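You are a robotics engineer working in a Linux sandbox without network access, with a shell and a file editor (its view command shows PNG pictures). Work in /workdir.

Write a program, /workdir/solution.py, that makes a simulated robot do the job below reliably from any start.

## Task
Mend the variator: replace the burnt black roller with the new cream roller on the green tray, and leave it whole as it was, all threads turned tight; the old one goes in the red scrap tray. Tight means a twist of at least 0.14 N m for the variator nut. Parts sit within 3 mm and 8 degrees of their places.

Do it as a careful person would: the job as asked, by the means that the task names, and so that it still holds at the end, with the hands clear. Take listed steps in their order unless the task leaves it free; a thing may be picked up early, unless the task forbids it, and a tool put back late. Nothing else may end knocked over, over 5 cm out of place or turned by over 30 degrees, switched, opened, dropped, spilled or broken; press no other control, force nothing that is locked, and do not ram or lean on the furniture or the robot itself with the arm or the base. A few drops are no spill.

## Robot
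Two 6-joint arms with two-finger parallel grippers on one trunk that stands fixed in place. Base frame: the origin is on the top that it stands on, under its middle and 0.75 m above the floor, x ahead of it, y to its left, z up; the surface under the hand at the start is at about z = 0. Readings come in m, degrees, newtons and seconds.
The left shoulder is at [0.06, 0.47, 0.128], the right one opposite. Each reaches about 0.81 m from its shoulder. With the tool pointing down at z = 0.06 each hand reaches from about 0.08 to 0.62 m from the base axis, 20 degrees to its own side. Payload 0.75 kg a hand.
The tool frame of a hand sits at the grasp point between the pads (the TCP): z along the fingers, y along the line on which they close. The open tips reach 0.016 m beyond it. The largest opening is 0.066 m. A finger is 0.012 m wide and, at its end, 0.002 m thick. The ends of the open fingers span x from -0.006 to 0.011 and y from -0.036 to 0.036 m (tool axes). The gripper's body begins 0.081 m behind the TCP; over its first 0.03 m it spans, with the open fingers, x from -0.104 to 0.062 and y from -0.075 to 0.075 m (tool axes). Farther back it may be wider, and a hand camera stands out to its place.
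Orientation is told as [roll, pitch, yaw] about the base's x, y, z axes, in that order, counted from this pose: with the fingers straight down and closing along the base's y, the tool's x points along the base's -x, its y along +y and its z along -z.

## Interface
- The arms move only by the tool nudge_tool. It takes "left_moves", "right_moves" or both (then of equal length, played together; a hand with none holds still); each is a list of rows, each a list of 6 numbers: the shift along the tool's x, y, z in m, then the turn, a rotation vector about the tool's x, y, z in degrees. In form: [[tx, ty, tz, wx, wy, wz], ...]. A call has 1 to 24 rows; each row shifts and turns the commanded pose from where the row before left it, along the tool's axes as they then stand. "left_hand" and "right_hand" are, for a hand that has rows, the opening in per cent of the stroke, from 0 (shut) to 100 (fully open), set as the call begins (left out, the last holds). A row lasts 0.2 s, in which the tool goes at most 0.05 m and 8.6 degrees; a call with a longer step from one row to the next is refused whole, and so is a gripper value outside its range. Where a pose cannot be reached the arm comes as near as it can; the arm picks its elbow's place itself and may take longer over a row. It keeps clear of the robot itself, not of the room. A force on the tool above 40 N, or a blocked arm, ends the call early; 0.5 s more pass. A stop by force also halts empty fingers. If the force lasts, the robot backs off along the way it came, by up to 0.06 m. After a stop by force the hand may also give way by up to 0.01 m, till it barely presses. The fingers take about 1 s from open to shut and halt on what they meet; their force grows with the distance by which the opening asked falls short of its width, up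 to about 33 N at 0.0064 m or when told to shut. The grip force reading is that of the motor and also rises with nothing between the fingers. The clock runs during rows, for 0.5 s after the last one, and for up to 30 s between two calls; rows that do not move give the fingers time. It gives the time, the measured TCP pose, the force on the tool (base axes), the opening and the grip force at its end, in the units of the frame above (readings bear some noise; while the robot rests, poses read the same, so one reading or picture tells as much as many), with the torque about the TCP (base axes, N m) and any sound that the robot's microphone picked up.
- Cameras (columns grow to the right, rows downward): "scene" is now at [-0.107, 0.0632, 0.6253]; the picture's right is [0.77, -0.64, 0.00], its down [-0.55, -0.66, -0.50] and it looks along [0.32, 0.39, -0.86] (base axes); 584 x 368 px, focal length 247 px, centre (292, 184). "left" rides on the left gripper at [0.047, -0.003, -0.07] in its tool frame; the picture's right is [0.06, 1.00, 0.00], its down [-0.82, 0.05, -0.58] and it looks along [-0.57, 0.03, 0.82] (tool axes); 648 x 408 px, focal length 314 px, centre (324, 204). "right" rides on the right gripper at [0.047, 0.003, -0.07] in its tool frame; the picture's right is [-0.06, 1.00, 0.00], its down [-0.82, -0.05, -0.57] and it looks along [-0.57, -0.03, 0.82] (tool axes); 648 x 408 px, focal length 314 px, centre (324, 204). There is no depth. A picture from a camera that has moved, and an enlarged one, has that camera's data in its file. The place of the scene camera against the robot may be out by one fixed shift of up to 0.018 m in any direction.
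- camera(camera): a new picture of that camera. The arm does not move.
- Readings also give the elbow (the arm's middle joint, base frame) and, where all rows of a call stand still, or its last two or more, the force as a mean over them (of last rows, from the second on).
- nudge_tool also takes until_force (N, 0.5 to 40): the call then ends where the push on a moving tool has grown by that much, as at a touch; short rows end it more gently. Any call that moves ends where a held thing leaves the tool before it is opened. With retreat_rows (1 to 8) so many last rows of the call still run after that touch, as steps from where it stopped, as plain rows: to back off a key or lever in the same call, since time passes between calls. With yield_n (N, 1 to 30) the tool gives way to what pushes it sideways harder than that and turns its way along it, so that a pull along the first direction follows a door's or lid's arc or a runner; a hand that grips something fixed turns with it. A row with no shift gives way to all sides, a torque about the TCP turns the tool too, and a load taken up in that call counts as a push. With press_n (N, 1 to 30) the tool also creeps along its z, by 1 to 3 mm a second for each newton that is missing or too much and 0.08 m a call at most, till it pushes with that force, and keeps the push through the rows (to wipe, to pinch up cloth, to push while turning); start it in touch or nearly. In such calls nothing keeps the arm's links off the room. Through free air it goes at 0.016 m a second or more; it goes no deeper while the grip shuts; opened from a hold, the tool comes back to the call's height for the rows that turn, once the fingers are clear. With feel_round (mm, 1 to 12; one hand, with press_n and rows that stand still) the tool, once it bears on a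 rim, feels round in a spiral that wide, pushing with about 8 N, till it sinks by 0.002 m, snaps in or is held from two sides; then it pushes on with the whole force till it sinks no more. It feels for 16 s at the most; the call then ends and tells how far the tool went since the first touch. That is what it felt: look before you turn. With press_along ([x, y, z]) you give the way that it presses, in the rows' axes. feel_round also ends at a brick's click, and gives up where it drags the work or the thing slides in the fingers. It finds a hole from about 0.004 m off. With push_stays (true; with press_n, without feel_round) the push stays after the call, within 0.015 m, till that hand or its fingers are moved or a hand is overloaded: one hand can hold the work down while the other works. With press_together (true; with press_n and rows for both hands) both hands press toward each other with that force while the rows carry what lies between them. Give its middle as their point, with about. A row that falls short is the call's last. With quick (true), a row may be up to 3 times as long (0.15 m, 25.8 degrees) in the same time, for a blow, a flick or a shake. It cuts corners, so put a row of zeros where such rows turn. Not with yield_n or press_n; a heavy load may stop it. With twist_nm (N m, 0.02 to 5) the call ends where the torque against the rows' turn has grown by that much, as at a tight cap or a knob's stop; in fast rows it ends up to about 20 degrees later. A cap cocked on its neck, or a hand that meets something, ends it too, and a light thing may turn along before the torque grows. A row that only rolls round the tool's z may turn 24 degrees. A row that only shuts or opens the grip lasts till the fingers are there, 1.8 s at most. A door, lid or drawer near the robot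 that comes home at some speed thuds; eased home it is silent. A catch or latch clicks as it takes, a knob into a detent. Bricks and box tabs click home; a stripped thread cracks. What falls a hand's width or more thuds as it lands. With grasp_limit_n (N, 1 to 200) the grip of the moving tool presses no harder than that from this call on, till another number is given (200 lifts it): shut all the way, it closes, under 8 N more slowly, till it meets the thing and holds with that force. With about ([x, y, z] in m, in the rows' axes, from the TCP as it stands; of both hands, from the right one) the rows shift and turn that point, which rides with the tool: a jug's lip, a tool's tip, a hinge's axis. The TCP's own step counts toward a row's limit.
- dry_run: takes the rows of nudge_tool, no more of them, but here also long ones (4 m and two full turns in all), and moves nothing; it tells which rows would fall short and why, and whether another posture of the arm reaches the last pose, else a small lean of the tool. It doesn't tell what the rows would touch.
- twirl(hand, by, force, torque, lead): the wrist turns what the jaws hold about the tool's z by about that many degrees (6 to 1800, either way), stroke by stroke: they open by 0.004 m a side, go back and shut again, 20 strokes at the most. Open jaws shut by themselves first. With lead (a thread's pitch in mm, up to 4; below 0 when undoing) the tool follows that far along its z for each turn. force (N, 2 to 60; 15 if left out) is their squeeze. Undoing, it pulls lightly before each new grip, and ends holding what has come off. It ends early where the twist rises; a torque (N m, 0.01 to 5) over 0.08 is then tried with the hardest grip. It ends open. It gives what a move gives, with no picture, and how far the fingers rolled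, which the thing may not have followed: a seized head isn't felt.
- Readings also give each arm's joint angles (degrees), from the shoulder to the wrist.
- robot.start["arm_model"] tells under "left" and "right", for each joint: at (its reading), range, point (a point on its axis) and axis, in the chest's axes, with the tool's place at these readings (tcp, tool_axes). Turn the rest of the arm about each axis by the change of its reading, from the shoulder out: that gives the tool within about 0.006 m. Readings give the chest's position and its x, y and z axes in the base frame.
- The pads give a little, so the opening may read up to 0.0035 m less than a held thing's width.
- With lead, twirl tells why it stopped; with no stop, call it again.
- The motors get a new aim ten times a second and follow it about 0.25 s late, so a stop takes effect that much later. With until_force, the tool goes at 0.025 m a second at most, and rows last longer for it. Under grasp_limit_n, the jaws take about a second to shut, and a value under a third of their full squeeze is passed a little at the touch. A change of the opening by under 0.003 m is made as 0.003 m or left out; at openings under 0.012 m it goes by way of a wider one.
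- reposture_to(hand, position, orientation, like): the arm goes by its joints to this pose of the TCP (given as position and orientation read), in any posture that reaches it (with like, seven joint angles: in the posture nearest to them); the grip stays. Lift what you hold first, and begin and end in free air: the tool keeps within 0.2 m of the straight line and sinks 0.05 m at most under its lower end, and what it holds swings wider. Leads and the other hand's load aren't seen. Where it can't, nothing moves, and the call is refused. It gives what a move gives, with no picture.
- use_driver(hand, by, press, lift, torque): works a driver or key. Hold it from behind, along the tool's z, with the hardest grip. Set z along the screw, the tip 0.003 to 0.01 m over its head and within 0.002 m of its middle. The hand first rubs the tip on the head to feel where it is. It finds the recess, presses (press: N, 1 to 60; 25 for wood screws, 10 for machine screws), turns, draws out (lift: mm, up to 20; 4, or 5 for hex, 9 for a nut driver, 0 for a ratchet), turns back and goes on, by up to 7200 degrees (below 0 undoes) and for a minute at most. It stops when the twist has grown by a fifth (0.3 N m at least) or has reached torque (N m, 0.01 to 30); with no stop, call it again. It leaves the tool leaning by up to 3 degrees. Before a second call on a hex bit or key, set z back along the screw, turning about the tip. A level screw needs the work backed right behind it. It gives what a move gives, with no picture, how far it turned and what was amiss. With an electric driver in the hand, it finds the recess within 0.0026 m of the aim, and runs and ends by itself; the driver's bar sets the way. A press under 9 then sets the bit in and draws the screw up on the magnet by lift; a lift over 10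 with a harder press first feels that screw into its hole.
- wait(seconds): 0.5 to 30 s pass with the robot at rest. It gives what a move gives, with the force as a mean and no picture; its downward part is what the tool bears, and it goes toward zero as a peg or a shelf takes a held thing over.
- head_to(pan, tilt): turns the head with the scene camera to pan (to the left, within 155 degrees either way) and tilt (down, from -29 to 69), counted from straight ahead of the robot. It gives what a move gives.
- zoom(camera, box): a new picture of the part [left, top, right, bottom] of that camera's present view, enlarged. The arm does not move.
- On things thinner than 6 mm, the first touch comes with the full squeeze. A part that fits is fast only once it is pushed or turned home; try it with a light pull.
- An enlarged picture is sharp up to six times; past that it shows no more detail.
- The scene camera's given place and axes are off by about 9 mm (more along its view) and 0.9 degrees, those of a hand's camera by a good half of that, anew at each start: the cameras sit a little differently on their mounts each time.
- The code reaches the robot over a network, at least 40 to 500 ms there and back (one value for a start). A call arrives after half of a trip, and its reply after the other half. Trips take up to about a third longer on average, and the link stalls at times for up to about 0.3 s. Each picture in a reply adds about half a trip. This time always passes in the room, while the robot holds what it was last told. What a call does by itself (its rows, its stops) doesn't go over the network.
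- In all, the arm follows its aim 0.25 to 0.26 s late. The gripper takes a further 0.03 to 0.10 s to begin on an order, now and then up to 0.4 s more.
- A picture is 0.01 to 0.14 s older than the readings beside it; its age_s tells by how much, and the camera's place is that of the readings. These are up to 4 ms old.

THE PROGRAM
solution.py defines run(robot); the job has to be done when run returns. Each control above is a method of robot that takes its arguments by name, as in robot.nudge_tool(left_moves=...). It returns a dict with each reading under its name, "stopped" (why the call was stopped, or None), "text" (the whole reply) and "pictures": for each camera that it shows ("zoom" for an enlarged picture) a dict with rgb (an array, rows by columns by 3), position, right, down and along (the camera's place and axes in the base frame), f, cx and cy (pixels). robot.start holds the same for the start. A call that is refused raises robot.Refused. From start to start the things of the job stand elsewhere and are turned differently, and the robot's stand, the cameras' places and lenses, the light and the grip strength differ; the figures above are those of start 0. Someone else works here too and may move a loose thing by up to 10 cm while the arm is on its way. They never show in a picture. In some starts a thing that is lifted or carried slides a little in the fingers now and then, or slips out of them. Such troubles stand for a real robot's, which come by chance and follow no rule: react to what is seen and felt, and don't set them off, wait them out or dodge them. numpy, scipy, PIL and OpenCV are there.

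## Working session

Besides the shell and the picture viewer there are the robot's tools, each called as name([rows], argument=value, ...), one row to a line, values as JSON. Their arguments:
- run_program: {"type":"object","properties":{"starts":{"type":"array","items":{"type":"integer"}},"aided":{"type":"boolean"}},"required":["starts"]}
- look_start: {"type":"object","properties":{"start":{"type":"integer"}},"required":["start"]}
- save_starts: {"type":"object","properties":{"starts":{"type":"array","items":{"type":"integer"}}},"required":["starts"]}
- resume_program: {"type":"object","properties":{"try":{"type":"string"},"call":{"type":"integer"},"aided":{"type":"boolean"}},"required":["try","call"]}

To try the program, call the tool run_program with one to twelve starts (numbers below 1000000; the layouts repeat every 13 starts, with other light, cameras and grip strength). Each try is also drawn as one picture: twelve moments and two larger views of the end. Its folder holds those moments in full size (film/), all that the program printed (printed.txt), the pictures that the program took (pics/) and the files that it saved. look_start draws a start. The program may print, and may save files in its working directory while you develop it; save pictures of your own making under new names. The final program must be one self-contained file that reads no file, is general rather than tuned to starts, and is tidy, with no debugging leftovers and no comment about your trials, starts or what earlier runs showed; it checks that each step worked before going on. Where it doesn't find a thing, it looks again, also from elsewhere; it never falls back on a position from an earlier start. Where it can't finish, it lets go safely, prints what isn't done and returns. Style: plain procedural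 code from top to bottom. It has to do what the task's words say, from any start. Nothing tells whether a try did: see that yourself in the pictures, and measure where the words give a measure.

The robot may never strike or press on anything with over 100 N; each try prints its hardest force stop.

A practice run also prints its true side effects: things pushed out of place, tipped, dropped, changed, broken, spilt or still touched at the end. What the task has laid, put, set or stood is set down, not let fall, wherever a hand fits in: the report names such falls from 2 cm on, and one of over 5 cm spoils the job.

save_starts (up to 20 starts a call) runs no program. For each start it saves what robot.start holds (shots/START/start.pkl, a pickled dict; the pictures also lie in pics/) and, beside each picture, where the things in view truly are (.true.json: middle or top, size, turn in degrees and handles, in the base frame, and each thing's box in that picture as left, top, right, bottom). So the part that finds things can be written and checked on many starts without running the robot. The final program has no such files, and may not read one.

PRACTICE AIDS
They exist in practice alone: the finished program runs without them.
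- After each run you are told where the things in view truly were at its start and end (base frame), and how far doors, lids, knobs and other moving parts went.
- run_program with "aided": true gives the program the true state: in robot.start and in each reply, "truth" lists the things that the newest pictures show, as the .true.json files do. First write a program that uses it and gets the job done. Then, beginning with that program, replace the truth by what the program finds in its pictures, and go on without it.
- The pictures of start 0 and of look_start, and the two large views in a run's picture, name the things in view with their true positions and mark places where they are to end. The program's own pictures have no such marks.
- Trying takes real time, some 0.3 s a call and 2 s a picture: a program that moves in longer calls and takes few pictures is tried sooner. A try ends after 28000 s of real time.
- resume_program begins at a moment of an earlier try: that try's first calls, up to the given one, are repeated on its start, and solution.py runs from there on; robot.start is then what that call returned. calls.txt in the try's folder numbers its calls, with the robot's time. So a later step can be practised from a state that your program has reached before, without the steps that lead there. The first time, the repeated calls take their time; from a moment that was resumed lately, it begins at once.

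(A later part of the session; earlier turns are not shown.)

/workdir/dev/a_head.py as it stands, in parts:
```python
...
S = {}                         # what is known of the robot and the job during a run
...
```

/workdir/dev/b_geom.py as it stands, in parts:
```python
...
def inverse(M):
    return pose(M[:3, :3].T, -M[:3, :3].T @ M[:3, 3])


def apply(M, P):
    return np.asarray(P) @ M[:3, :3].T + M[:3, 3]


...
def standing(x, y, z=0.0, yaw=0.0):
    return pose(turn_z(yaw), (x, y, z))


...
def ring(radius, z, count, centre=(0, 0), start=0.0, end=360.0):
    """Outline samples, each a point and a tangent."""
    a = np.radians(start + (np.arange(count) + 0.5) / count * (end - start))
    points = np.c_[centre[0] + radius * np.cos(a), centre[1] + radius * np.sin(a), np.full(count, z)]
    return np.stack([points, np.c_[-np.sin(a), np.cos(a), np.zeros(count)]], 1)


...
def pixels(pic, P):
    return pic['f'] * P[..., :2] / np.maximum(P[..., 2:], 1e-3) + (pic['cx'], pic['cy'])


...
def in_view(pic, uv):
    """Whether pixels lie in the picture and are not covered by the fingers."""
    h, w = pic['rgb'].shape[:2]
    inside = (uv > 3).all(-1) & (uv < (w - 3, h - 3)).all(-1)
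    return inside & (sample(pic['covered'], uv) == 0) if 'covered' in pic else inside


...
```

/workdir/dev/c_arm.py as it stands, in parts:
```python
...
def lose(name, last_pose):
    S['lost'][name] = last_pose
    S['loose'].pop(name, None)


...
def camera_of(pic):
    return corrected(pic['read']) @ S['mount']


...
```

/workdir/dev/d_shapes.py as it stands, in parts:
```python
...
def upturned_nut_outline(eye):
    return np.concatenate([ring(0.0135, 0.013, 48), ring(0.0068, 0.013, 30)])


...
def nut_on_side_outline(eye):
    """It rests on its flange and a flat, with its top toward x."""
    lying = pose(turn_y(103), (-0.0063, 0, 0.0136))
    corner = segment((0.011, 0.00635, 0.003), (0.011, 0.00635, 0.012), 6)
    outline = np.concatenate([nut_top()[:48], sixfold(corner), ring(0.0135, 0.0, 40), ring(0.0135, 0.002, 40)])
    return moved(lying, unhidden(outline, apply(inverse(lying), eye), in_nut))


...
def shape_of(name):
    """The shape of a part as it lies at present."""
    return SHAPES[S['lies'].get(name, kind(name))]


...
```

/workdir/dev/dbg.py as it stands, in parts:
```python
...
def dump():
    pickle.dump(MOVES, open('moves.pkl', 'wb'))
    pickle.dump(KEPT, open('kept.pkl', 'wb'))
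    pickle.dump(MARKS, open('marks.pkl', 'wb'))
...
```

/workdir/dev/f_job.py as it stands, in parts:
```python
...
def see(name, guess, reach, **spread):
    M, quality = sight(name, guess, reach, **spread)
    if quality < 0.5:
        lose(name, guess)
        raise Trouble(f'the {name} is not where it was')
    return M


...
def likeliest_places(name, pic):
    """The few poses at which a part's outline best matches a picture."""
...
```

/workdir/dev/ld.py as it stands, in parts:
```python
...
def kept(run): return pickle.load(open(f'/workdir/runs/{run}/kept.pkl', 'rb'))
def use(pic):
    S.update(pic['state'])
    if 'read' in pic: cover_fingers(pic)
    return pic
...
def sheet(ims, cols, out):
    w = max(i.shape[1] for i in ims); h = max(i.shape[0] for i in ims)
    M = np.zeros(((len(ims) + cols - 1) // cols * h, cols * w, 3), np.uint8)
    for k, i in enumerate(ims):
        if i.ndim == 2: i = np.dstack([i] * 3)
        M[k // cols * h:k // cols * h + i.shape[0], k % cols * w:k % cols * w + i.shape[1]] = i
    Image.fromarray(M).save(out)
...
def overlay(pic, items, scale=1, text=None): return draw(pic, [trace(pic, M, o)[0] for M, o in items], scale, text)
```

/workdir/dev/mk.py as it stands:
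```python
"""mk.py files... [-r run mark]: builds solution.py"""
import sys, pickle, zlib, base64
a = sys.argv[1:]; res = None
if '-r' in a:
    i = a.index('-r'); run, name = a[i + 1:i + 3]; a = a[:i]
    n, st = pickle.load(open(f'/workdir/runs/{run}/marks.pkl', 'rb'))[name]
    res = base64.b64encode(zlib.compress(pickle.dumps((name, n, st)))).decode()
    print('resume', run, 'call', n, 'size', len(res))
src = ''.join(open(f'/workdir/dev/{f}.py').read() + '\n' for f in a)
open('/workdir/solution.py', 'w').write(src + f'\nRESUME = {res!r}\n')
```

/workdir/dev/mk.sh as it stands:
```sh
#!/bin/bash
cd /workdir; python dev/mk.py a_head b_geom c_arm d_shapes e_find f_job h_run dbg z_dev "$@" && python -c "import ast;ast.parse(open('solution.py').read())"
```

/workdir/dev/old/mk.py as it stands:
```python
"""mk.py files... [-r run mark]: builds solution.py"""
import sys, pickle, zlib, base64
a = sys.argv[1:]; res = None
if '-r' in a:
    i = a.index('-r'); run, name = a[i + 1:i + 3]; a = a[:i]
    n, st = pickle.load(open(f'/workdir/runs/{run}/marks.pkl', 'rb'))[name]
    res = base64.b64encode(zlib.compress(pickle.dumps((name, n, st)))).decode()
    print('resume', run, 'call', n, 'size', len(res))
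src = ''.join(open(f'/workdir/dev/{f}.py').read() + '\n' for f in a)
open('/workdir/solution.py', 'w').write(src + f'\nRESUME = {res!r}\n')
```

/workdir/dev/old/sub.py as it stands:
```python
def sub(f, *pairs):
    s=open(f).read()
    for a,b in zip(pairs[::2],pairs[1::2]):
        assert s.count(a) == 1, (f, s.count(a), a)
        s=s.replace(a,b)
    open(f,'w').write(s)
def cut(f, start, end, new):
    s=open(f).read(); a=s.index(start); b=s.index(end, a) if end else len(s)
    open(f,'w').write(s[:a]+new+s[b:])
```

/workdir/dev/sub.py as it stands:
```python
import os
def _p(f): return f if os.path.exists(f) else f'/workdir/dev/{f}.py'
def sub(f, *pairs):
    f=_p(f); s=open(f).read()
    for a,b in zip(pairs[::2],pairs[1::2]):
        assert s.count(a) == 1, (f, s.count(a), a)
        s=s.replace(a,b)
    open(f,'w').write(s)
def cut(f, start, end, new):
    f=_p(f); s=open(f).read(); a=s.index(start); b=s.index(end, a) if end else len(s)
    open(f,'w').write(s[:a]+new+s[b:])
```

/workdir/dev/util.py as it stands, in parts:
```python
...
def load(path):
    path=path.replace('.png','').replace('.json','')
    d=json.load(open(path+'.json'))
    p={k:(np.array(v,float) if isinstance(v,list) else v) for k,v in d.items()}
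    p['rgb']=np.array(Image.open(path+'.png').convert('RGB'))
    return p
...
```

View /tmp/s.png

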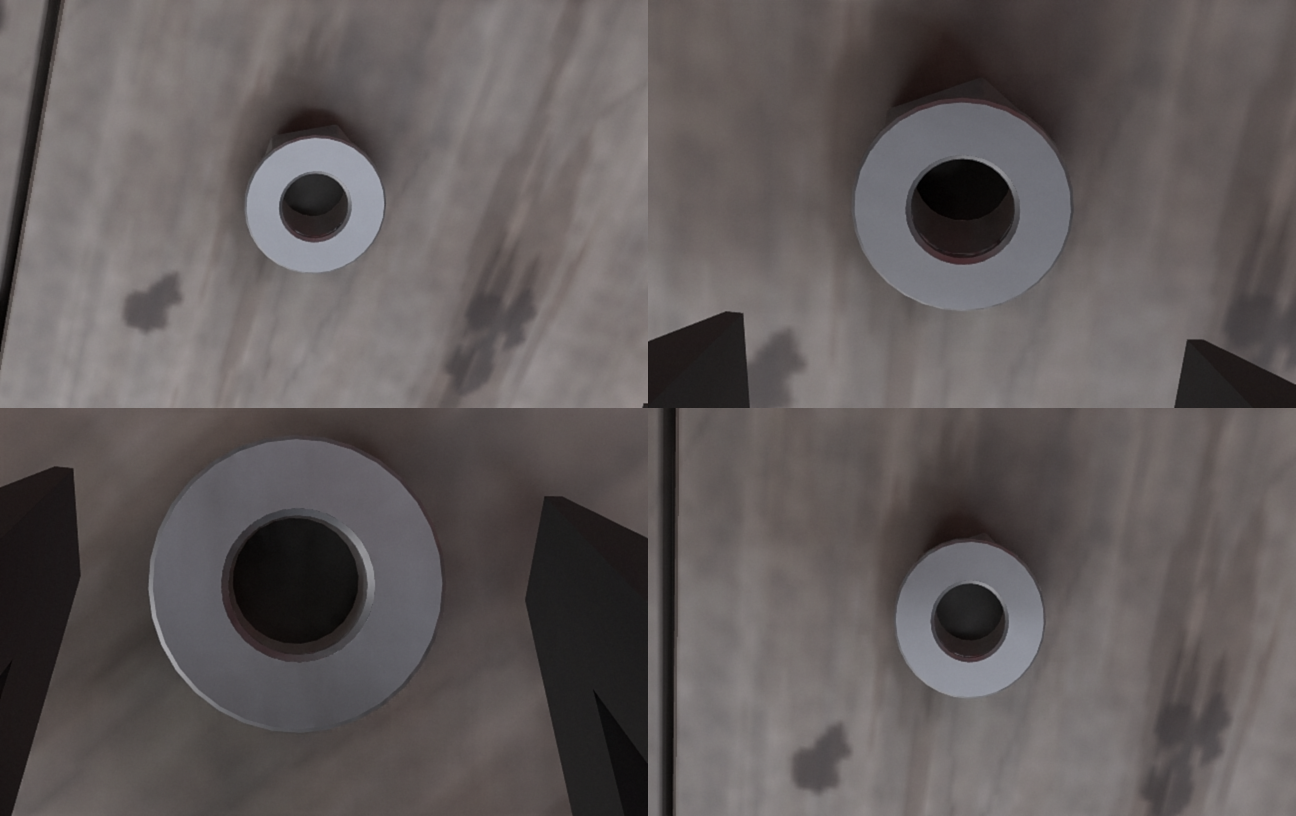

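```bash
cd /workdir; cat > /tmp/e.py <<'E'
exec(open('/workdir/dev/sub.py').read())
sub('d_shapes', "return np.concatenate([ring(0.0135, 0.013, 48), ring(0.0068, 0.013, 30)])", "return np.concatenate([ring(0.0132, 0.013, 72), ring(0.0067, 0.013, 36)])")
sub('f_job', """    if quality < 0.5:
        lose(name, guess)""", """    if quality < (0.4 if 'tilt' in shape_of(name) else 0.5):
        lose(name, guess)""")
E
python /tmp/e.py; dev/mk.sh -r 029_start31 'take off the nut!0'
```

```text
resume 029_start31 call 104 size 177800
```

resume_program(try="029_start31", call=104, aided=true)

```text
start 31: the program ran to its end; ended at 1194 s after 672 calls; force stops 0; side effects: none; picture: runs/031_start31/film.png
truly, at the start (base frame, m): variator pulley on its stand middle [0.224, 0.309, 0.045], turned -53.0 degrees; cream roller middle [0.223, 0.099, 0.014], turned -163.0 degrees; ramp plate middle [0.224, 0.309, 0.057], turned -53.0 degrees; variator nut middle [0.224, 0.309, 0.08], turned -53.0 degrees; scrap top [0.334, 0.145, 0.004], turned -89.0 degrees; clutch pressure plate middle [0.49, -0.328, 0.017], turned -80.0 degrees; cardboard scrap middle [0.53, -0.541, 0.001], turned -90.0 degrees; blue flat screwdriver middle [0.545, -0.361, 0.009], turned 93.0 degrees; worn brake shoe middle [0.475, -0.31, 0.013], turned 38.0 degrees; emery stick middle [0.394, -0.27, 0.003], turned 8.0 degrees; gear lever middle [0.629, -0.365, 0.026], turned -88.0 degrees; primary gear middle [0.666, -0.446, 0.059], turned -12.0 degrees; starter motor middle [0.661, -0.363, 0.036], turned -117.0 degrees; clutch plate middle [0.618, -0.29, 0.039], turned -72.0 degrees; float bowl middle [0.425, -0.187, 0.018], turned -120.0 degrees; finned cylinder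 middle [0.688, -0.445, 0.022], turned 105.0 degrees
truly, at the end (base frame, m): variator pulley on its stand middle [0.224, 0.309, 0.045], turned -53.0 degrees; cream roller middle [0.259, 0.313, 0.04], turned 7.0 degrees; cream roller middle [0.238, 0.342, 0.04], turned 67.0 degrees; ramp plate middle [0.224, 0.309, 0.057], turned -54.0 degrees; variator nut middle [0.224, 0.309, 0.08], turned -32.0 degrees; burnt black roller middle [0.331, 0.145, 0.014], turned 0.0 degrees; scrap top [0.334, 0.145, 0.004], turned -89.0 degrees; clutch pressure plate middle [0.49, -0.328, 0.017], turned -80.0 degrees; cardboard scrap middle [0.53, -0.541, 0.001], turned -90.0 degrees; blue flat screwdriver middle [0.545, -0.361, 0.009], turned 93.0 degrees; worn brake shoe middle [0.475, -0.31, 0.013], turned 38.0 degrees; emery stick middle [0.394, -0.27, 0.003], turned 8.0 degrees; gear lever middle [0.629, -0.365, 0.026], turned -88.0 degrees; primary gear middle [0.666, -0.446, 0.059], turned -12.0 degrees; starter motor middle [0.661, -0.363, 0.036], turned -117.0 degrees; clutch plate middle [0.618, -0.29, 0.039], turned -72.0 degrees
truly, parts that move: fuel tap lever turns from 0 (shut) to 90 (open) degrees: 0 at the start, 0 to 0 on the way, 0 at the end; choke lever turns from 0 (shut) to 45 (open) degrees: -0 at the start, -0 to -0 on the way, -0 at the end
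Could not take off the nut yet: the nut is nowhere to be seen
DONE
```

```bash
cd /workdir; dev/L 031_start31 200 | grep -v -e CANDIDATE -e '^PIC' -e '^FIT' | sed -n 1,110p | sed 's/TRUTH pulley.*nut/nut/'
```

```text
AFRESH
MARK take off the nut 105
AFRESH
#107 t=199.8 at [100.8,272.0,129.0] sl [0.5,-0.9,2.2] y-78.7/-0.0 l0.6 F [2.0,-3.1,1.0] Tz 0.03 w 0.0079 0.0
#108 t=201.4 at [99.7,275.1,133.7] sl [1.6,-4.0,7.3] y-78.7/0.0 l1.2 F [-0.5,1.3,-2.4] Tz 0.01 w 0.0079 0.0
#109 t=203.1 at [99.8,275.0,135.2] sl [1.5,-3.9,5.8] y-138.3/0.2 l1.2 F [-0.4,1.1,-1.9] Tz 0.02 w 0.0079 0.0
#110 t=204.9 at [100.9,273.7,172.8] sl [0.4,-2.6,7.2] y-168.3/-0.2 l1.3 F [-0.2,0.9,-2.3] Tz 0.04 w 0.066 0.0
FOUND nut nut upside down [76.3,252.4,-0.8] y-0 q 0.75
nut [83.0,255.0,7.0] -95.0 180;
#121 t=217.2 at [76.7,252.7,134.9] sl [-0.4,-0.3,0.1] y-130.7/-0.1 l0.1 F [0.4,0.0,1.7] Tz 0.03 w 0.0379 0.0
#122 t=218.7 at [77.2,253.6,74.8] sl [-0.9,-1.2,0.2] y-130.7/-0.0 l0.4 F [0.5,-0.4,1.6] Tz -0.02 w 0.0379 0.1
#124 t=221.3 at [73.2,252.3,34.6] sl [-0.7,-4.6,2.6] y-130.3/-0.1 l30.1 F [0.1,2.8,-0.6] Tz 0.02 w 0.0379 0.1
#126 t=223.7 at [71.5,249.7,26.1] sl [-0.9,-3.5,1.7] y-130.3/0.1 l30.2 F [0.3,2.0,1.1] Tz 0.05 w 0.0379 0.0
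#127 t=225.0 at [70.1,248.3,21.6] sl [-0.4,-1.9,1.0] y-130.3/0.2 l30.0 F [-0.2,0.8,2.0] Tz 0.03 w 0.0379 0.1
#128 t=226.4 at [69.6,247.4,19.2] sl [0.2,0.2,0.5] y-130.3/0.2 l29.7 F [-0.1,-0.4,1.4] Tz 0.06 w 0.0379 0.1
#129 t=227.5 at [69.9,248.4,17.4] sl [0.3,-0.0,0.3] y-130.3/0.1 l29.7 F [0.0,-1.1,0.5] Tz 0.04 w 0.0379 0.0
#130 t=228.8 at [70.1,249.1,16.0] sl [0.4,-0.1,0.0] y-130.3/-0.0 l29.8 F [0.1,-0.9,1.5] Tz 0.09 w 0.0379 0.1
#131 t=231.0 at [70.2,249.4,15.7] sl [0.3,-0.4,0.3] y-130.3/-0.1 l29.9 F [-0.2,-2.1,7.7] Tz 0.05 w 0.0257 33.3
nut [83.0,255.0,7.0] -95.0 180;
#132 t=233.2 at [71.5,254.5,38.9] sl [-1.0,-5.5,6.3] y-130.3/-0.6 l31.2 F [-0.6,0.0,-3.1] Tz -0.03 w 0.0257 33.1
#133 t=234.9 at [70.6,250.1,42.3] sl [-0.1,-1.1,2.9] y-130.3/-0.3 l1.0 F [-1.0,-2.7,0.0] Tz -0.03 w 0.0257 33.0
#134 t=239.6 at [42.0,195.6,63.6] sl [-2.0,-5.6,4.4] y0.0/-0.3 l0.8 F [1.2,3.2,-0.9] Tz -0.02 w 0.0257 32.7
#135 t=242.0 at [42.2,194.4,64.6] sl [-2.2,-4.4,3.4] y0.0/-0.8 l49.8 F [1.4,2.8,0.1] Tz 0.0 w 0.0257 32.8
#136 t=243.5 at [40.6,191.1,52.5] sl [-0.6,-1.1,0.8] y0.0/0.2 l49.7 F [-0.3,-1.4,1.7] Tz 0.06 w 0.0257 33.4
#137 t=245.0 at [40.4,190.5,45.8] sl [-0.8,-1.2,1.2] y0.0/0.0 l49.8 F [-0.9,-0.1,0.4] Tz 0.09 w 0.0257 32.8
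#138 t=246.2 at [40.2,190.1,43.1] sl [-0.8,-1.1,1.0] y0.0/-0.1 l49.8 F [-0.3,-0.8,0.0] Tz 0.05 w 0.0257 32.6
#139 t=247.4 at [40.0,190.2,41.0] sl [-0.8,-1.3,1.1] y0.0/0.2 l49.8 F [-0.4,0.5,1.0] Tz 0.05 w 0.0257 32.9
#140 t=248.5 at [40.0,190.3,39.9] sl [-0.8,-1.5,1.2] y0.0/0.3 l49.8 F [-1.1,0.0,0.9] Tz 0.1 w 0.0257 32.6
#141 t=249.7 at [40.1,190.0,38.2] sl [-0.9,-1.2,1.4] y0.0/0.0 l49.9 F [0.0,-0.1,1.8] Tz 0.07 w 0.0257 32.8
#142 t=251.0 at [39.8,190.2,37.0] sl [-0.6,-1.4,1.1] y0.0/0.3 l49.8 F [-0.7,-0.3,0.5] Tz 0.07 w 0.0257 32.5
#143 t=252.2 at [39.8,190.1,35.6] sl [-0.6,-1.3,1.0] y0.0/0.2 l49.8 F [-0.5,-0.1,1.2] Tz 0.11 w 0.0257 33.1
#144 t=253.3 at [39.7,190.3,34.2] sl [-0.5,-1.5,0.9] y0.0/0.2 l49.8 F [0.2,-0.3,0.6] Tz 0.07 w 0.0257 32.8
#145 t=254.5 at [39.3,190.1,32.8] sl [-0.1,-1.3,0.8] y0.0/0.2 l49.8 F [-0.6,-0.4,1.4] Tz 0.08 w 0.0257 32.7
#146 t=255.7 at [39.2,189.7,31.3] sl [0.0,-0.9,0.8] y0.0/0.1 l49.7 F [-0.3,-0.6,0.8] Tz 0.07 w 0.0257 33.0
#147 t=257.0 at [39.4,189.8,30.2] sl [-0.2,-1.0,0.4] y0.0/0.1 l49.7 F [-1.1,0.1,0.6] Tz 0.08 w 0.0257 32.7
#148 t=258.1 at [39.3,189.6,28.1] sl [-0.1,-0.8,1.0] y0.0/0.2 l49.7 F [-1.1,-0.1,1.0] Tz 0.09 w 0.0257 32.9
#149 t=259.3 at [39.4,189.6,27.0] sl [-0.2,-0.8,0.6] y0.0/0.2 l49.8 F [-0.1,0.6,1.1] Tz 0.07 w 0.0257 32.9
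#150 t=260.5 at [39.6,190.0,25.7] sl [-0.4,-1.2,0.4] y0.0/0.2 l49.8 F [-0.2,-1.0,1.4] Tz 0.07 w 0.0257 33.3
#151 t=261.7 at [39.7,189.4,23.3] sl [-0.5,-0.6,1.3] y0.0/0.0 l49.8 F [-0.1,0.2,1.5] Tz 0.03 w 0.0257 33.2
#152 t=262.8 at [39.5,189.5,22.1] sl [-0.3,-0.7,1.0] y0.0/0.2 l49.8 F [-1.3,0.0,0.6] Tz 0.1 w 0.0257 33.3
#153 t=264.0 at [39.5,189.7,20.9] sl [-0.3,-0.9,0.7] y0.0/0.2 l49.8 F [-0.6,-1.0,1.1] Tz 0.09 w 0.0257 32.7
#154 t=265.3 at [39.4,189.3,19.1] sl [-0.2,-0.5,1.0] y0.0/0.2 l49.7 F [-0.6,-0.3,1.6] Tz 0.05 w 0.0257 33.3
#155 t=266.5 at [39.6,189.3,18.6] sl [-0.4,-0.5,-0.0] y0.0/0.1 l49.8 F [-1.3,0.8,3.7] Tz 0.1 w 0.0257 32.4
#156 t=267.7 at [39.7,189.1,18.4] sl [-0.5,-0.3,-1.3] y0.0/-0.0 l50.0 F [-2.0,1.2,7.7] Tz 0.07 w 0.0257 32.8
nut [55.0,184.0,13.0] 75.0 101;
#157 t=270.9 at [39.7,188.8,18.5] sl [-0.5,-0.0,-1.4] y0.0/-0.0 l50.0 F [0.1,-0.2,0.3] Tz -0.02 w 0.0377 0.1
#158 t=273.9 at [41.4,192.1,56.9] sl [-2.2,-3.3,7.6] y0.0/-1.8 l50.8 F [0.1,0.8,-1.9] Tz -0.07 w 0.0377 0.2
#159 t=276.3 at [39.5,189.4,60.2] sl [-0.3,-0.6,4.3] y0.0/-0.3 l1.2 F [-0.5,-3.9,-0.2] Tz 0.02 w 0.0377 0.0
#160 t=278.0 at [38.7,192.5,126.0] sl [0.5,-3.7,9.0] y0.0/-0.3 l1.6 F [0.2,0.0,-2.4] Tz 0.02 w 0.0377 0.0
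#161 t=280.8 at [39.3,192.6,127.7] sl [-0.1,-3.8,7.3] y-154.2/0.1 l1.6 F [-0.3,-1.1,-1.9] Tz -0.04 w 0.0377 0.1
#162 t=282.5 at [55.6,190.9,170.5] sl [1.2,-2.2,9.5] y-180.7/0.3 l1.6 F [0.2,0.7,-2.8] Tz 0.03 w 0.0655 0.0
FOUND nut nut [-49.9,101.5,4.0] y1 q 0.28
nut [56.0,188.0,12.0] 81.0 102;
#173 t=295.3 at [56.5,190.8,173.4] sl [0.3,-2.1,6.6] y-30.7/-0.5 l1.4 F [-0.1,-0.4,-0.2] Tz 0.01 w 0.0655 0.1
#174 t=297.1 at [56.5,190.7,173.7] sl [0.3,-2.0,6.3] y-0.7/-0.1 l1.3 F [0.4,0.8,-1.0] Tz -0.02 w 0.0655 0.0
FOUND nut nut [158.7,281.6,5.8] y27 q 0.25
nut [56.0,188.0,12.0] 81.0 102;
#185 t=310.1 at [56.5,189.2,175.5] sl [0.3,-0.5,4.5] y-150.7/0.2 l1.0 F [-0.5,-1.9,0.6] Tz -0.01 w 0.0655 0.1
#186 t=311.9 at [52.1,134.2,174.6] sl [-2.1,-4.2,5.4] y-181.7/0.4 l1.0 F [-0.2,3.6,-2.6] Tz 0.0 w 0.0655 0.1
FOUND nut nut on its side [84.7,110.5,-0.0] y91 q 0.37
nut [56.0,188.0,12.0] 81.0 102;
#197 t=325.1 at [50.6,132.6,175.2] sl [-0.6,-2.6,4.8] y-31.7/-0.1 l1.0 F [0.8,2.7,-1.8] Tz 0.0 w 0.0655 0.1
#198 t=327.0 at [50.0,247.4,178.4] sl [0.0,2.6,1.6] y-2.6/-0.4 l0.2 F [0.2,-3.4,0.6] Tz -0.01 w 0.0655 0.0
FOUND nut nut on its side [89.0,302.7,-3.8] y-90 q 0.44
TRUTH pulley [224.0,309.0,45.0] -53.0 0; cream roller [188.0,304.0,40.0] -173.0 90; cream roller [223.0,99.0,14.0] -163.0 90; ramp plate [224.0,309.0,57.0] -53.0 0; spacer collar [224.0,309.0,69.0] -5
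#209 t=339.6 at [50.2,250.2,177.2] sl [-0.2,-0.2,2.8] y-152.6/0.0 l0.7 F [-1.3,-0.1,0.0] Tz 0.01 w 0.0655 0.1
#210 t=341.8 at [147.1,132.8,174.9] sl [2.9,-2.8,5.1] y-165.2/-0.2 l1.0 F [-1.3,3.6,-1.4] Tz 0.01 w 0.0655 0.1
FOUND nut nut on its side [22.4,108.2,-5.8] y92 q 0.42
nut [56.0,188.0,12.0] 81.0 102;
#221 t=355.0 at [148.5,131.1,176.2] sl [1.5,-1.1,3.8] y-15.2/-0.7 l0.9 F [-0.4,0.0,1.2] Tz 0.0 w 0.0655 0.1
#222 t=357.0 at [149.5,247.1,177.8] sl [0.5,2.9,2.2] y22.2/-0.4 l0.5 F [1.4,-3.1,0.8] Tz -0.02 w 0.0655 0.1
FOUND nut nut on its side [275.8,282.5,53.2] y-90 q 0.40
nut [56.0,188.0,12.0] 81.0 102;
#233 t=370.0 at [149.2,250.7,176.6] sl [0.8,-0.7,3.4] y-127.8/0.4 l0.9 F [1.6,-2.4,0.1] Tz -0.04 w 0.0655 0.0
#234 t=372.2 at [246.9,133.3,173.9] sl [3.1,-3.3,6.1] y-150.8/0.2 l1.2 F [-2.5,3.3,-1.1] Tz -0.01 w 0.0655 0.1
FOUND nut nut on its side [138.0,109.2,-5.6] y90 q 0.45
nut [56.0,188.0,12.0] 81.0 102;
#245 t=385.3 at [248.1,131.4,175.0] sl [1.9,-1.4,5.0] y-0.8/-0.5 l0.9 F [-1.3,1.6,-0.7] Tz 0.0 w 0.0655 0.1
#246 t=387.5 at [249.3,247.1,175.2] sl [0.7,2.9,4.8] y40.8/-0.4 l1.2 F [3.1,-2.3,1.4] Tz 0.02 w 0.0655 0.2
FOUND nut nut on its side [202.2,253.5,-12.4] y-109 q 0.34
nut [56.0,188.0,12.0] 81.0 102;
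#257 t=400.8 at [249.1,250.0,175.3] sl [0.9,0.0,4.7] y-109.2/0.3 l1.2 F [2.1,-1.3,0.1] Tz -0.03 w 0.0655 0.0
#258 t=402.6 at [250.0,368.3,178.7] sl [0.0,1.7,1.3] y-117.8/-0.3 l0.4 F [2.2,-1.2,0.7] Tz -0.01 w 0.0655 0.1
FOUND nut nut on its side [266.6,329.5,7.3] y31 q 0.26
nut [56.0,188.0,12.0] 81.0 102;
#269 t=415.4 at [248.9,370.1,177.6] sl [1.1,-0.1,2.4] y32.2/-0.2 l0.7 F [1.2,-0.3,0.2] Tz 0.0 w 0.0655 0.0
#270 t=418.1 at [348.6,132.6,173.1] sl [1.4,-2.6,6.9] y40.5/-0.2 l1.1 F [-3.2,2.7,-2.0] Tz 0.02 w 0.0655 0.1
FOUND nut nut on its side [368.9,163.5,-7.0] y-179 q 0.25
TRUTH pulley [224.0,309.0,45.0] -53.0 0; cream roller [246.0,280.0,40.0] -53.0 90; cream roller [260.0,313.0,40.0] 7.0 90; cream roller [223.0,99.0,14.0] -163.0 90; ramp plate [224.0,309.0,57.0] -53.0
#281 t=431.1 at [349.5,130.9,174.2] sl [0.5,-0.9,5.8] y-109.5/0.2 l1.1 F [-1.0,2.5,-1.4] Tz 0.03 w 0.0655 0.1
#282 t=432.8 at [350.2,247.2,171.9] sl [-0.2,2.8,8.1] y-127.2/0.1 l1.6 F [2.9,-2.1,0.7] Tz 0.02 w 0.0655 0.0
FOUND nut nut [226.6,304.4,69.0] y33 q 0.28
TRUTH pulley [224.0,309.0,45.0] -53.0 0; cream roller [238.0,342.0,40.0] 67.0 90; cream roller [223.0,99.0,14.0] -163.0 90; ramp plate [224.0,309.0,57.0] -53.0 0; spacer collar [224.0,309.0,69.0] -53.
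#293 t=446.2 at [349.2,248.5,172.0] sl [0.8,1.5,8.0] y22.8/-0.4 l1.5 F [2.6,-2.6,0.5] Tz -0.01 w 0.0655 0.0
#294 t=448.6 at [350.4,367.8,175.5] sl [-0.4,2.2,4.5] y71.0/-0.2 l1.0 F [3.9,-1.5,0.6] Tz -0.01 w 0.0655 0.1
FOUND nut nut on its side [241.0,349.4,56.2] y-87 q 0.29
nut [56.0,188.0,12.0] 81.0 102;
#305 t=461.6 at [349.0,369.0,175.1] sl [1.0,1.0,4.9] y-79.0/0.0 l1.1 F [2.4,-0.9,0.6] Tz 0.01 w 0.0655 0.0
#306 t=463.9 at [251.3,487.9,179.0] sl [-1.3,2.1,1.0] y-84.0/0.0 l0.4 F [2.6,0.6,1.2] Tz 0.03 w 0.0655 0.0
FOUND nut nut on its side [369.9,466.0,-4.7] y91 q 0.37
TRUTH pulley [224.0,309.0,45.0] -53.0 0; cream roller [260.0,313.0,40.0] 7.0 90; cream roller [238.0,342.0,40.0] 67.0 90; cream roller [223.0,99.0,14.0] -163.0 90; ramp plate [224.0,309.0,57.0] -53.0 
#317 t=476.9 at [249.1,489.4,178.1] sl [0.9,0.6,1.9] y66.0/-0.2 l0.7 F [0.2,1.0,0.1] Tz 0.03 w 0.0655 0.0
#318 t=478.9 at [344.6,491.4,175.6] sl [5.4,-1.4,4.4] y93.9/-0.2 l1.3 F [-2.7,0.1,-1.2] Tz 0.03 w 0.0655 0.1
FOUND nut nut [453.5,578.6,8.8] y-6 q 0.38
nut [56.0,188.0,12.0] 81.0 102;
TROUBLE take off the nut the nut is nowhere to be seen
nut [56.0,188.0,12.0] 81.0 102;
MARK take off the nut!0 330
#331 t=492.9 at [347.8,489.6,176.4] sl [2.2,0.4,3.6] y-56.1/0.6 l0.8 F [-1.5,0.1,-1.2] Tz 0.0 w 0.0655 0.1
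#332 t=497.2 at [57.4,193.4,175.0] sl [-0.6,-4.7,5.0] y-180.7/0.4 l1.2 F [-0.6,3.1,-1.4] Tz 0.01 w 0.0655 0.0
```

```bash
cd /workdir; dev/L 031_start31 200 '^  #162' '^  #173' | cut -c1-120;  dev/L 031_start31 200 'nut!0' 'take off the collar' | grep -v -e '^PIC' | sed 's/TRUTH pulley.*nut/nut/' | awk '/^FOUND/{f=1} f||/side/||/^FIT/' | grep -v '^#' | head -90
```

```text
#162 t=282.5 at [55.6,190.9,170.5] sl [1.2,-2.2,9.5] y-180.7/0.3 l1.6 F [0.2,0.7,-2.8] Tz 0.03 w 0.0655 0.0
PIC 12 #163
CANDIDATE nut [49.6,186.9,0.0] 36 0.31
PIC 13 #164
FIT nut [52.0,185.6,5.6] off [2.4,-1.3,5.6] y29.8 l1.4 q 0.19
CANDIDATE nut [-52.4,100.9,0.0] 12 0.31
PIC 14 #165
FIT nut [-49.8,101.4,4.0] off [2.6,0.5,4.0] y1.0 l0.8 q 0.28
CANDIDATE nut [91.6,316.9,0.0] 36 0.27
PIC 15 #166
FIT nut [93.5,316.2,-8.8] off [1.9,-0.7,-8.8] y27.6 l0.9 q 0.25
CANDIDATE nut upside down [49.6,186.9,0.0] 0 0.35
PIC 16 #167
FIT nut [48.2,186.3,-8.1] off [-1.4,-0.6,-8.1] y0.0 l0.4 q 0.21
CANDIDATE nut upside down [91.6,316.9,0.0] 0 0.30
PIC 17 #168
FIT nut [90.7,321.1,-9.6] off [-0.9,4.2,-9.6] y0.0 l0.5 q 0.16
CANDIDATE nut upside down [-2.4,98.9,0.0] 0 0.22
PIC 18 #169
FIT nut [-5.1,94.4,-7.1] off [-2.7,-4.5,-7.1] y0.0 l0.3 q 0.10
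CANDIDATE nut on its side [35.6,112.9,0.0] 90 0.45
PIC 19 #170
FIT nut [32.4,116.0,5.6] off [-3.2,3.1,5.6] y92.2 l2.5 q 0.13
CANDIDATE nut on its side [53.6,112.9,0.0] 90 0.44
PIC 20 #171
FIT nut [54.2,110.6,-2.9] off [0.6,-2.3,-2.9] y92.6 l3.3 q 0.19
CANDIDATE nut on its side [67.6,114.9,0.0] 90 0.41
PIC 21 #172
FIT nut [66.2,111.3,-5.9] off [-1.4,-3.6,-5.9] y97.3 l0.8 q 0.15
FOUND nut nut [-49.9,101.5,4.0] y1 q 0.28
TRUTH pulley [224.0,309.0,45.0] -53.0 0; cream roller [223.0,99.0,14.0] -163.0 90; ramp plate [224.0,309.0,57.0] -53.0 0
#173 t=295.3 at [56.5,190.8,173.4] sl [0.3,-2.1,6.6] y-30.7/-0.5 l1.4 F [-0.1,-0.4,-0.2] Tz 0.01 w 0.0655 0.1
FIT nut [-52.0,100.7,1.3] off [2.6,1.3,1.3] y0.8 l0.3 q 0.28
FIT nut [52.2,185.9,7.1] off [2.8,0.5,7.1] y29.9 l1.0 q 0.21
FIT nut [93.8,314.8,-5.3] off [2.4,-2.6,-5.3] y28.1 l1.1 q 0.17
CANDIDATE nut upside down [49.4,187.4,0.0] 0 0.34
FIT nut [48.9,186.4,-5.0] off [-0.5,-1.0,-5.0] y-0.0 l0.5 q 0.20
CANDIDATE nut upside down [91.4,317.4,0.0] 0 0.26
FIT nut [90.6,321.6,-10.7] off [-0.8,4.2,-10.7] y0.0 l1.2 q 0.17
CANDIDATE nut upside down [-52.6,99.4,0.0] 0 0.26
FIT nut [-48.6,95.4,3.2] off [4.0,-4.0,3.2] y-0.0 l0.3 q 0.21
CANDIDATE nut on its side [57.4,113.4,0.0] 90 0.44
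FIT nut [54.2,109.2,-8.0] off [-3.2,-4.2,-8.0] y93.2 l2.5 q 0.18
CANDIDATE nut on its side [45.4,113.4,0.0] 90 0.44
FIT nut [50.4,108.9,-8.1] off [5.0,-4.5,-8.1] y93.4 l3.2 q 0.18
CANDIDATE nut on its side [29.4,115.4,0.0] 90 0.42
FIT nut [29.0,115.1,2.4] off [-0.4,-0.3,2.4] y90.1 l2.6 q 0.16
FOUND nut nut [-52.0,100.6,1.3] y1 q 0.28
nut [56.0,188.0,12.0] 81.0 102;
CANDIDATE nut [166.2,280.5,0.0] 24 0.28
FIT nut [160.6,281.2,4.2] off [-5.6,0.7,4.2] y27.7 l0.7 q 0.26
CANDIDATE nut [86.2,318.5,0.0] 36 0.28
FIT nut [91.9,316.3,-6.2] off [5.7,-2.2,-6.2] y29.5 l1.7 q 0.20
CANDIDATE nut [162.2,106.5,0.0] 12 0.28
FIT nut [158.3,100.3,-0.9] off [-3.9,-6.2,-0.9] y28.9 l1.3 q 0.30
CANDIDATE nut upside down [166.2,276.5,0.0] 0 0.27
FIT nut [164.0,281.9,-2.2] off [-2.2,5.4,-2.2] y-0.0 l1.4 q 0.09
CANDIDATE nut upside down [54.2,186.5,0.0] 0 0.26
FIT nut [54.8,187.5,0.8] off [0.6,1.0,0.8] y-0.0 l0.2 q 0.24
CANDIDATE nut upside down [86.2,316.5,0.0] 0 0.26
FIT nut [89.9,321.6,-8.8] off [3.7,5.1,-8.8] y0.0 l1.7 q 0.14
CANDIDATE nut on its side [56.2,114.5,0.0] 90 0.47
FIT nut [57.4,113.2,2.2] off [1.2,-1.3,2.2] y88.9 l2.4 q 0.21
CANDIDATE nut on its side [72.2,114.5,0.0] 90 0.43
FIT nut [67.0,110.7,-7.1] off [-5.2,-3.8,-7.1] y86.6 l1.9 q 0.18
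CANDIDATE nut on its side [40.2,114.5,0.0] 90 0.42
FIT nut [42.4,110.4,-6.5] off [2.2,-4.1,-6.5] y93.0 l1.9 q 0.17
FOUND nut nut [158.5,100.2,-0.9] y29 q 0.30
nut [56.0,188.0,12.0] 81.0 102;
CANDIDATE nut [-19.2,12.0,0.0] 12 0.31
FIT nut [-15.5,16.6,2.1] off [3.7,4.6,2.1] y28.1 l1.3 q 0.25
CANDIDATE nut [-13.2,28.0,0.0] 36 0.30
FIT nut [-10.5,32.2,7.6] off [2.7,4.2,7.6] y30.6 l0.4 q 0.21
CANDIDATE nut [48.8,184.0,0.0] 36 0.29
FIT nut [49.8,185.0,-2.8] off [1.0,1.0,-2.8] y28.9 l0.6 q 0.16
CANDIDATE nut upside down [-15.2,12.0,0.0] 0 0.30
FIT nut [-11.0,7.7,-7.8] off [4.2,-4.3,-7.8] y-0.0 l1.8 q 0.16
CANDIDATE nut upside down [48.8,182.0,0.0] 0 0.28
FIT nut [49.2,182.2,-0.1] off [0.4,0.2,-0.1] y-0.0 l0.6 q 0.13
CANDIDATE nut upside down [10.8,10.0,0.0] 0 0.27
FIT nut [10.0,7.0,-3.3] off [-0.8,-3.0,-3.3] y0.0 l0.7 q 0.19
CANDIDATE nut on its side [58.8,110.0,0.0] 90 0.43
FIT nut [61.0,110.5,-6.9] off [2.2,0.5,-6.9] y90.9 l4.1 q 0.32
CANDIDATE nut on its side [48.8,186.0,0.0] 0 0.43
FIT nut [48.2,187.7,-4.4] off [-0.6,1.7,-4.4] y-0.8 l0.9 q 0.69
CANDIDATE nut on its side [80.8,110.0,0.0] 90 0.42
FIT nut [83.3,111.2,-1.8] off [2.5,1.2,-1.8] y90.5 l4.2 q 0.34
FOUND nut nut on its side [48.2,187.5,-4.4] y-1 q 0.69
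nut [56.0,188.0,12.0] 81.0 102;
FIT nut [51.8,187.2,-1.9] off [3.6,-0.4,2.5] y-1.2 l0.9 q 0.48
FIT nut [53.3,185.5,-1.3] off [1.8,-1.6,0.6] y-0.8 l1.3 q 0.49
nut [56.0,189.0,12.0] 81.0 102;
nut [50.0,184.0,13.0] 112.0 41;
CANDIDATE nut [36.6,181.6,0.0] 0 0.73
FIT nut [35.8,181.6,-0.8] off [-0.8,0.0,-0.8] y-0.2 l1.2 q 0.87
CANDIDATE nut [-53.4,99.6,0.0] 12 0.31
FIT nut [-56.0,98.3,-4.1] off [-2.6,-1.3,-4.1] y1.0 l0.7 q 0.25
CANDIDATE nut [92.6,311.6,0.0] 12 0.28
FIT nut [93.9,313.6,-2.8] off [1.3,2.0,-2.8] y27.9 l1.0 q 0.17
CANDIDATE nut upside down [36.6,181.6,0.0] 0 0.47
FIT nut [33.2,181.4,-9.4] off [-3.4,-0.2,-9.4] y-0.0 l2.3 q 0.40
CANDIDATE nut upside down [92.6,317.6,0.0] 0 0.28
FIT nut [91.0,319.3,-6.5] off [-1.6,1.7,-6.5] y0.0 l1.2 q 0.14
CANDIDATE nut upside down [-53.4,203.6,0.0] 0 0.22
FIT nut [-55.2,204.4,-3.3] off [-1.8,0.8,-3.3] y-0.0 l0.7 q 0.10
CANDIDATE nut on its side [60.6,113.6,0.0] 90 0.44
FIT nut [59.9,110.8,-3.6] off [-0.7,-2.8,-3.6] y92.8 l2.2 q 0.16
CANDIDATE nut on its side [44.6,113.6,0.0] 90 0.43
FIT nut [43.5,108.7,-8.4] off [-1.1,-4.9,-8.4] y93.5 l2.8 q 0.16
CANDIDATE nut on its side [28.6,115.6,0.0] 90 0.42
FIT nut [26.8,111.3,-6.8] off [-1.8,-4.3,-6.8] y90.1 l3.9 q 0.20
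FOUND nut nut [35.7,181.6,-0.8] y-0 q 0.87
nut [42.0,183.0,7.0] 119.0 0;
FIT nut [37.2,181.4,-2.2] off [1.5,-0.1,-1.4] y0.4 l0.8 q 0.71
FIT nut [37.5,181.1,-2.0] off [0.5,-0.4,0.2] y0.7 l1.0 q 0.67
nut [42.0,183.0,7.0] 119.0 0;
FIT nut [37.4,188.2,18.0] off [-0.0,1.4,2.2] y1.0 l1.7 q 0.78
IN HAND nut [-0.8,0.1,20.3] -> [-0.1,0.1,19.0] l0.6
nut [42.0,189.0,25.0] 120.0 2;
FIT nut [120.2,230.3,-0.8] off [-0.1,-0.2,-0.8] y13.6 l0.7 q 0.72
nut [124.0,232.0,7.0] 133.0 0;
AFRESH
```

```bash
cd /workdir; cat > /tmp/a.py <<'E'
exec(open('/workdir/dev/ld.py').read())
S['lies']={'nut':'nut on its side'}; S['nut sizes']=[0.987]
K=kept('031_start31'); F=pickle.load(open('/workdir/runs/031_start31/fits.pkl','rb'))
ims=[K[12]['rgb'], K[13]['rgb']]
good=[f for f in F if f['name']=='nut' and f['q']>0.46 and f['pic']>100][:3]
for f in good:
        pic=use(K[f['pic']])
        M=f['M']
        print(f['pic'], f['q'], pic['rgb'].shape, pic['f'])
        ims.append(overlay(pic,[(M,nut_on_side_outline(inverse(M)[:3,3]))]))
ims.append(K[good[1]['pic']]['rgb'])
sheet(ims,2,'/tmp/s.png')
E
python /tmp/a.py
```

```text
182 0.6934139775294884 (408, 648, 3) 1257.7
184 0.4804193262468305 (408, 648, 3) 1144.6
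185 0.48519803766618697 (408, 648, 3) 1242.4
```

View /tmp/s.png

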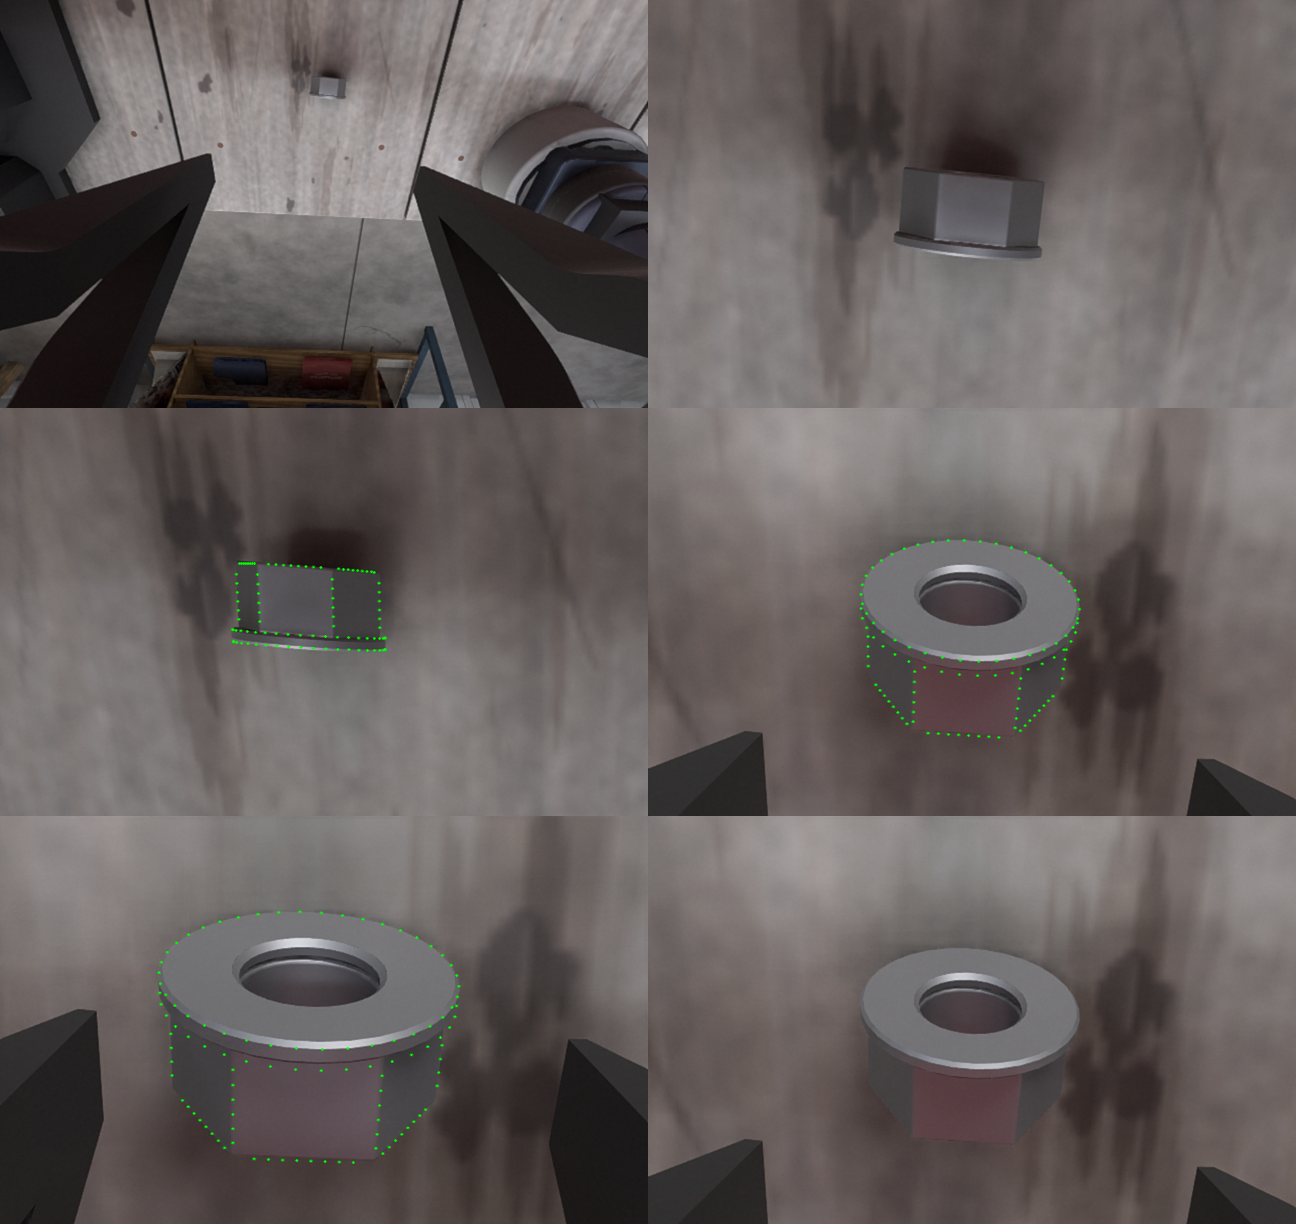

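```bash
cd /workdir; cat > dev/t13.py <<'E'
exec(open('/workdir/dev/ld.py').read())
exec(open('/workdir/dev/f_job.py').read())
def parts(*a): pass
import glob
def way_of(t):
    n,tl=t['name'],t['tilt']
    if n=='variator nut': return 'nut', 'nut' if tl<10 else 'nut upside down' if tl>170 else 'nut on its side' if 95<tl<110 else None
    if n=='spacer collar': return 'collar', 'collar' if tl<10 or tl>170 else 'collar on edge' if 85<tl<95 else None
    if n=='ramp plate': return 'plate', 'plate' if tl<4 else 'plate askew' if tl<12 else 'plate aslant' if tl<20 else 'plate steep' if tl<30 else None
    if 'roller' in n: return ('old roller' if 'burnt' in n else 'new roller'), 'roller' if 85<tl<95 else 'roller on end' if tl<5 or tl>175 else None
    return None,None
CASES=[]
for d in sorted(glob.glob('/workdir/runs/02[6-9]*')+glob.glob('/workdir/runs/03*')):
    try: K=pickle.load(open(d+'/kept.pkl','rb'))
    except FileNotFoundError: continue
    n={}
    for i,p in enumerate(K):
        if 'read' not in p or p['f']>400 or not 0.16<p['read'][2,3]<0.2: continue
        V=[t for t in p['truth'] if 'pulley' in t['name']]
        if not V: continue
        use(p)
        for t in p['truth']:
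            name,way=way_of(t)
            if not way or t['centre'][2]>0.04 or np.hypot(*(np.array(t['centre'])-V[0]['centre'])[:2])<0.06: continue
            if np.abs(np.array(t['centre'])-p['read'][:3,3])[:2].max()>0.11: continue
            uv=pixels(p,apply(inverse(camera_of(p)),np.array([t['centre']])))
            if not in_view(p,np.r_[uv+(12,0),uv-(12,0),uv+(0,12),uv-(0,12)]).all(): continue
            n[way]=n.get(way,0)+1
            if n[way]<=(1 if way in('nut','collar','plate','roller') else 8):
                CASES.append((d.split('/')[-1],i,name,way,t['centre'],V[0]['centre'],{k:v for k,v in p.items() if k!='truth'}))
pickle.dump(CASES,open('/tmp/cases.pkl','wb'))
import collections
print(collections.Counter(c[3] for c in CASES))
E
python dev/t13.py
cat > dev/t14.py <<'E'
exec(open('/workdir/dev/ld.py').read())
exec(open('/workdir/dev/f_job.py').read())
def parts(*a): pass
from multiprocessing import Pool
cv2.setNumThreads(1)
CASES=pickle.load(open('/tmp/cases.pkl','rb'))
def one(c):
    run,i,name,way,at,V,p=c
    use(p); S.update({'read':p['read'],'lies':{name:way},'nut sizes':[0.987],'variator':standing(*V[:2]),'off':set(),'loose':{},'pocket':0})
    t=time.process_time()
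    d=[np.hypot(*(M[:2,3]-at[:2])) for M in likeliest_places(name,p)]
    r=[k for k,x in enumerate(d) if x<(0.025 if name=='plate' else 0.016)]
    return way,(r[0] if r else '-'),time.process_time()-t
res=Pool(8).map(one,CASES)
for w in sorted({r[0] for r in res}):
    print(w,' '.join(str(r[1]) for r in res if r[0]==w),'t %.1f'%np.mean([r[2] for r in res if r[0]==w]))
E
nproc; python dev/t14.py
```

```text
2Traceback (most recent call last):
  File "/workdir/dev/t13.py", line 23, in <module>
    name,way=way_of(t)
             ~~~~~~^^^
  File "/workdir/dev/t13.py", line 6, in way_of
    n,tl=t['name'],t['tilt']
                   ~^^^^^^^^
KeyError: 'tilt'
Traceback (most recent call last):
  File "/workdir/dev/t14.py", line 6, in <module>
    CASES=pickle.load(open('/tmp/cases.pkl','rb'))
                      ~~~~^^^^^^^^^^^^^^^^^^^^^^^
FileNotFoundError: [Errno 2] No such file or directory: '/tmp/cases.pkl'
```

```bash
cd /workdir; sed -i "s/t\['name'\],t\['tilt'\]/t['name'],t.get('tilt',0)/" dev/t13.py; sed -i 's/Pool(8)/Pool(2)/' dev/t14.py; python dev/t13.py; python dev/t14.py
```

```text
Counter({'plate steep': 29, 'plate askew': 15, 'nut upside down': 14, 'roller on end': 13, 'nut': 10, 'roller': 9, 'collar': 7, 'nut on its side': 7, 'plate': 2})
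collar 1 1 0 0 0 0 0 t 0.1
nut 0 0 0 0 0 0 0 0 0 0 t 0.3
nut on its side - - - - - - 1 t 1.1
nut upside down 0 0 0 0 0 0 0 0 0 0 0 0 0 0 t 0.1
plate 0 0 t 0.7
plate askew 0 0 0 0 0 0 0 0 0 0 0 0 0 0 0 t 1.0
plate steep 0 0 0 0 0 0 0 0 0 0 0 0 0 0 0 0 0 0 0 0 0 0 0 0 0 0 0 0 0 t 0.9
roller 0 0 0 0 0 0 0 0 0 t 0.6
roller on end 0 0 0 0 0 0 0 0 0 0 0 0 0 t 0.1
```

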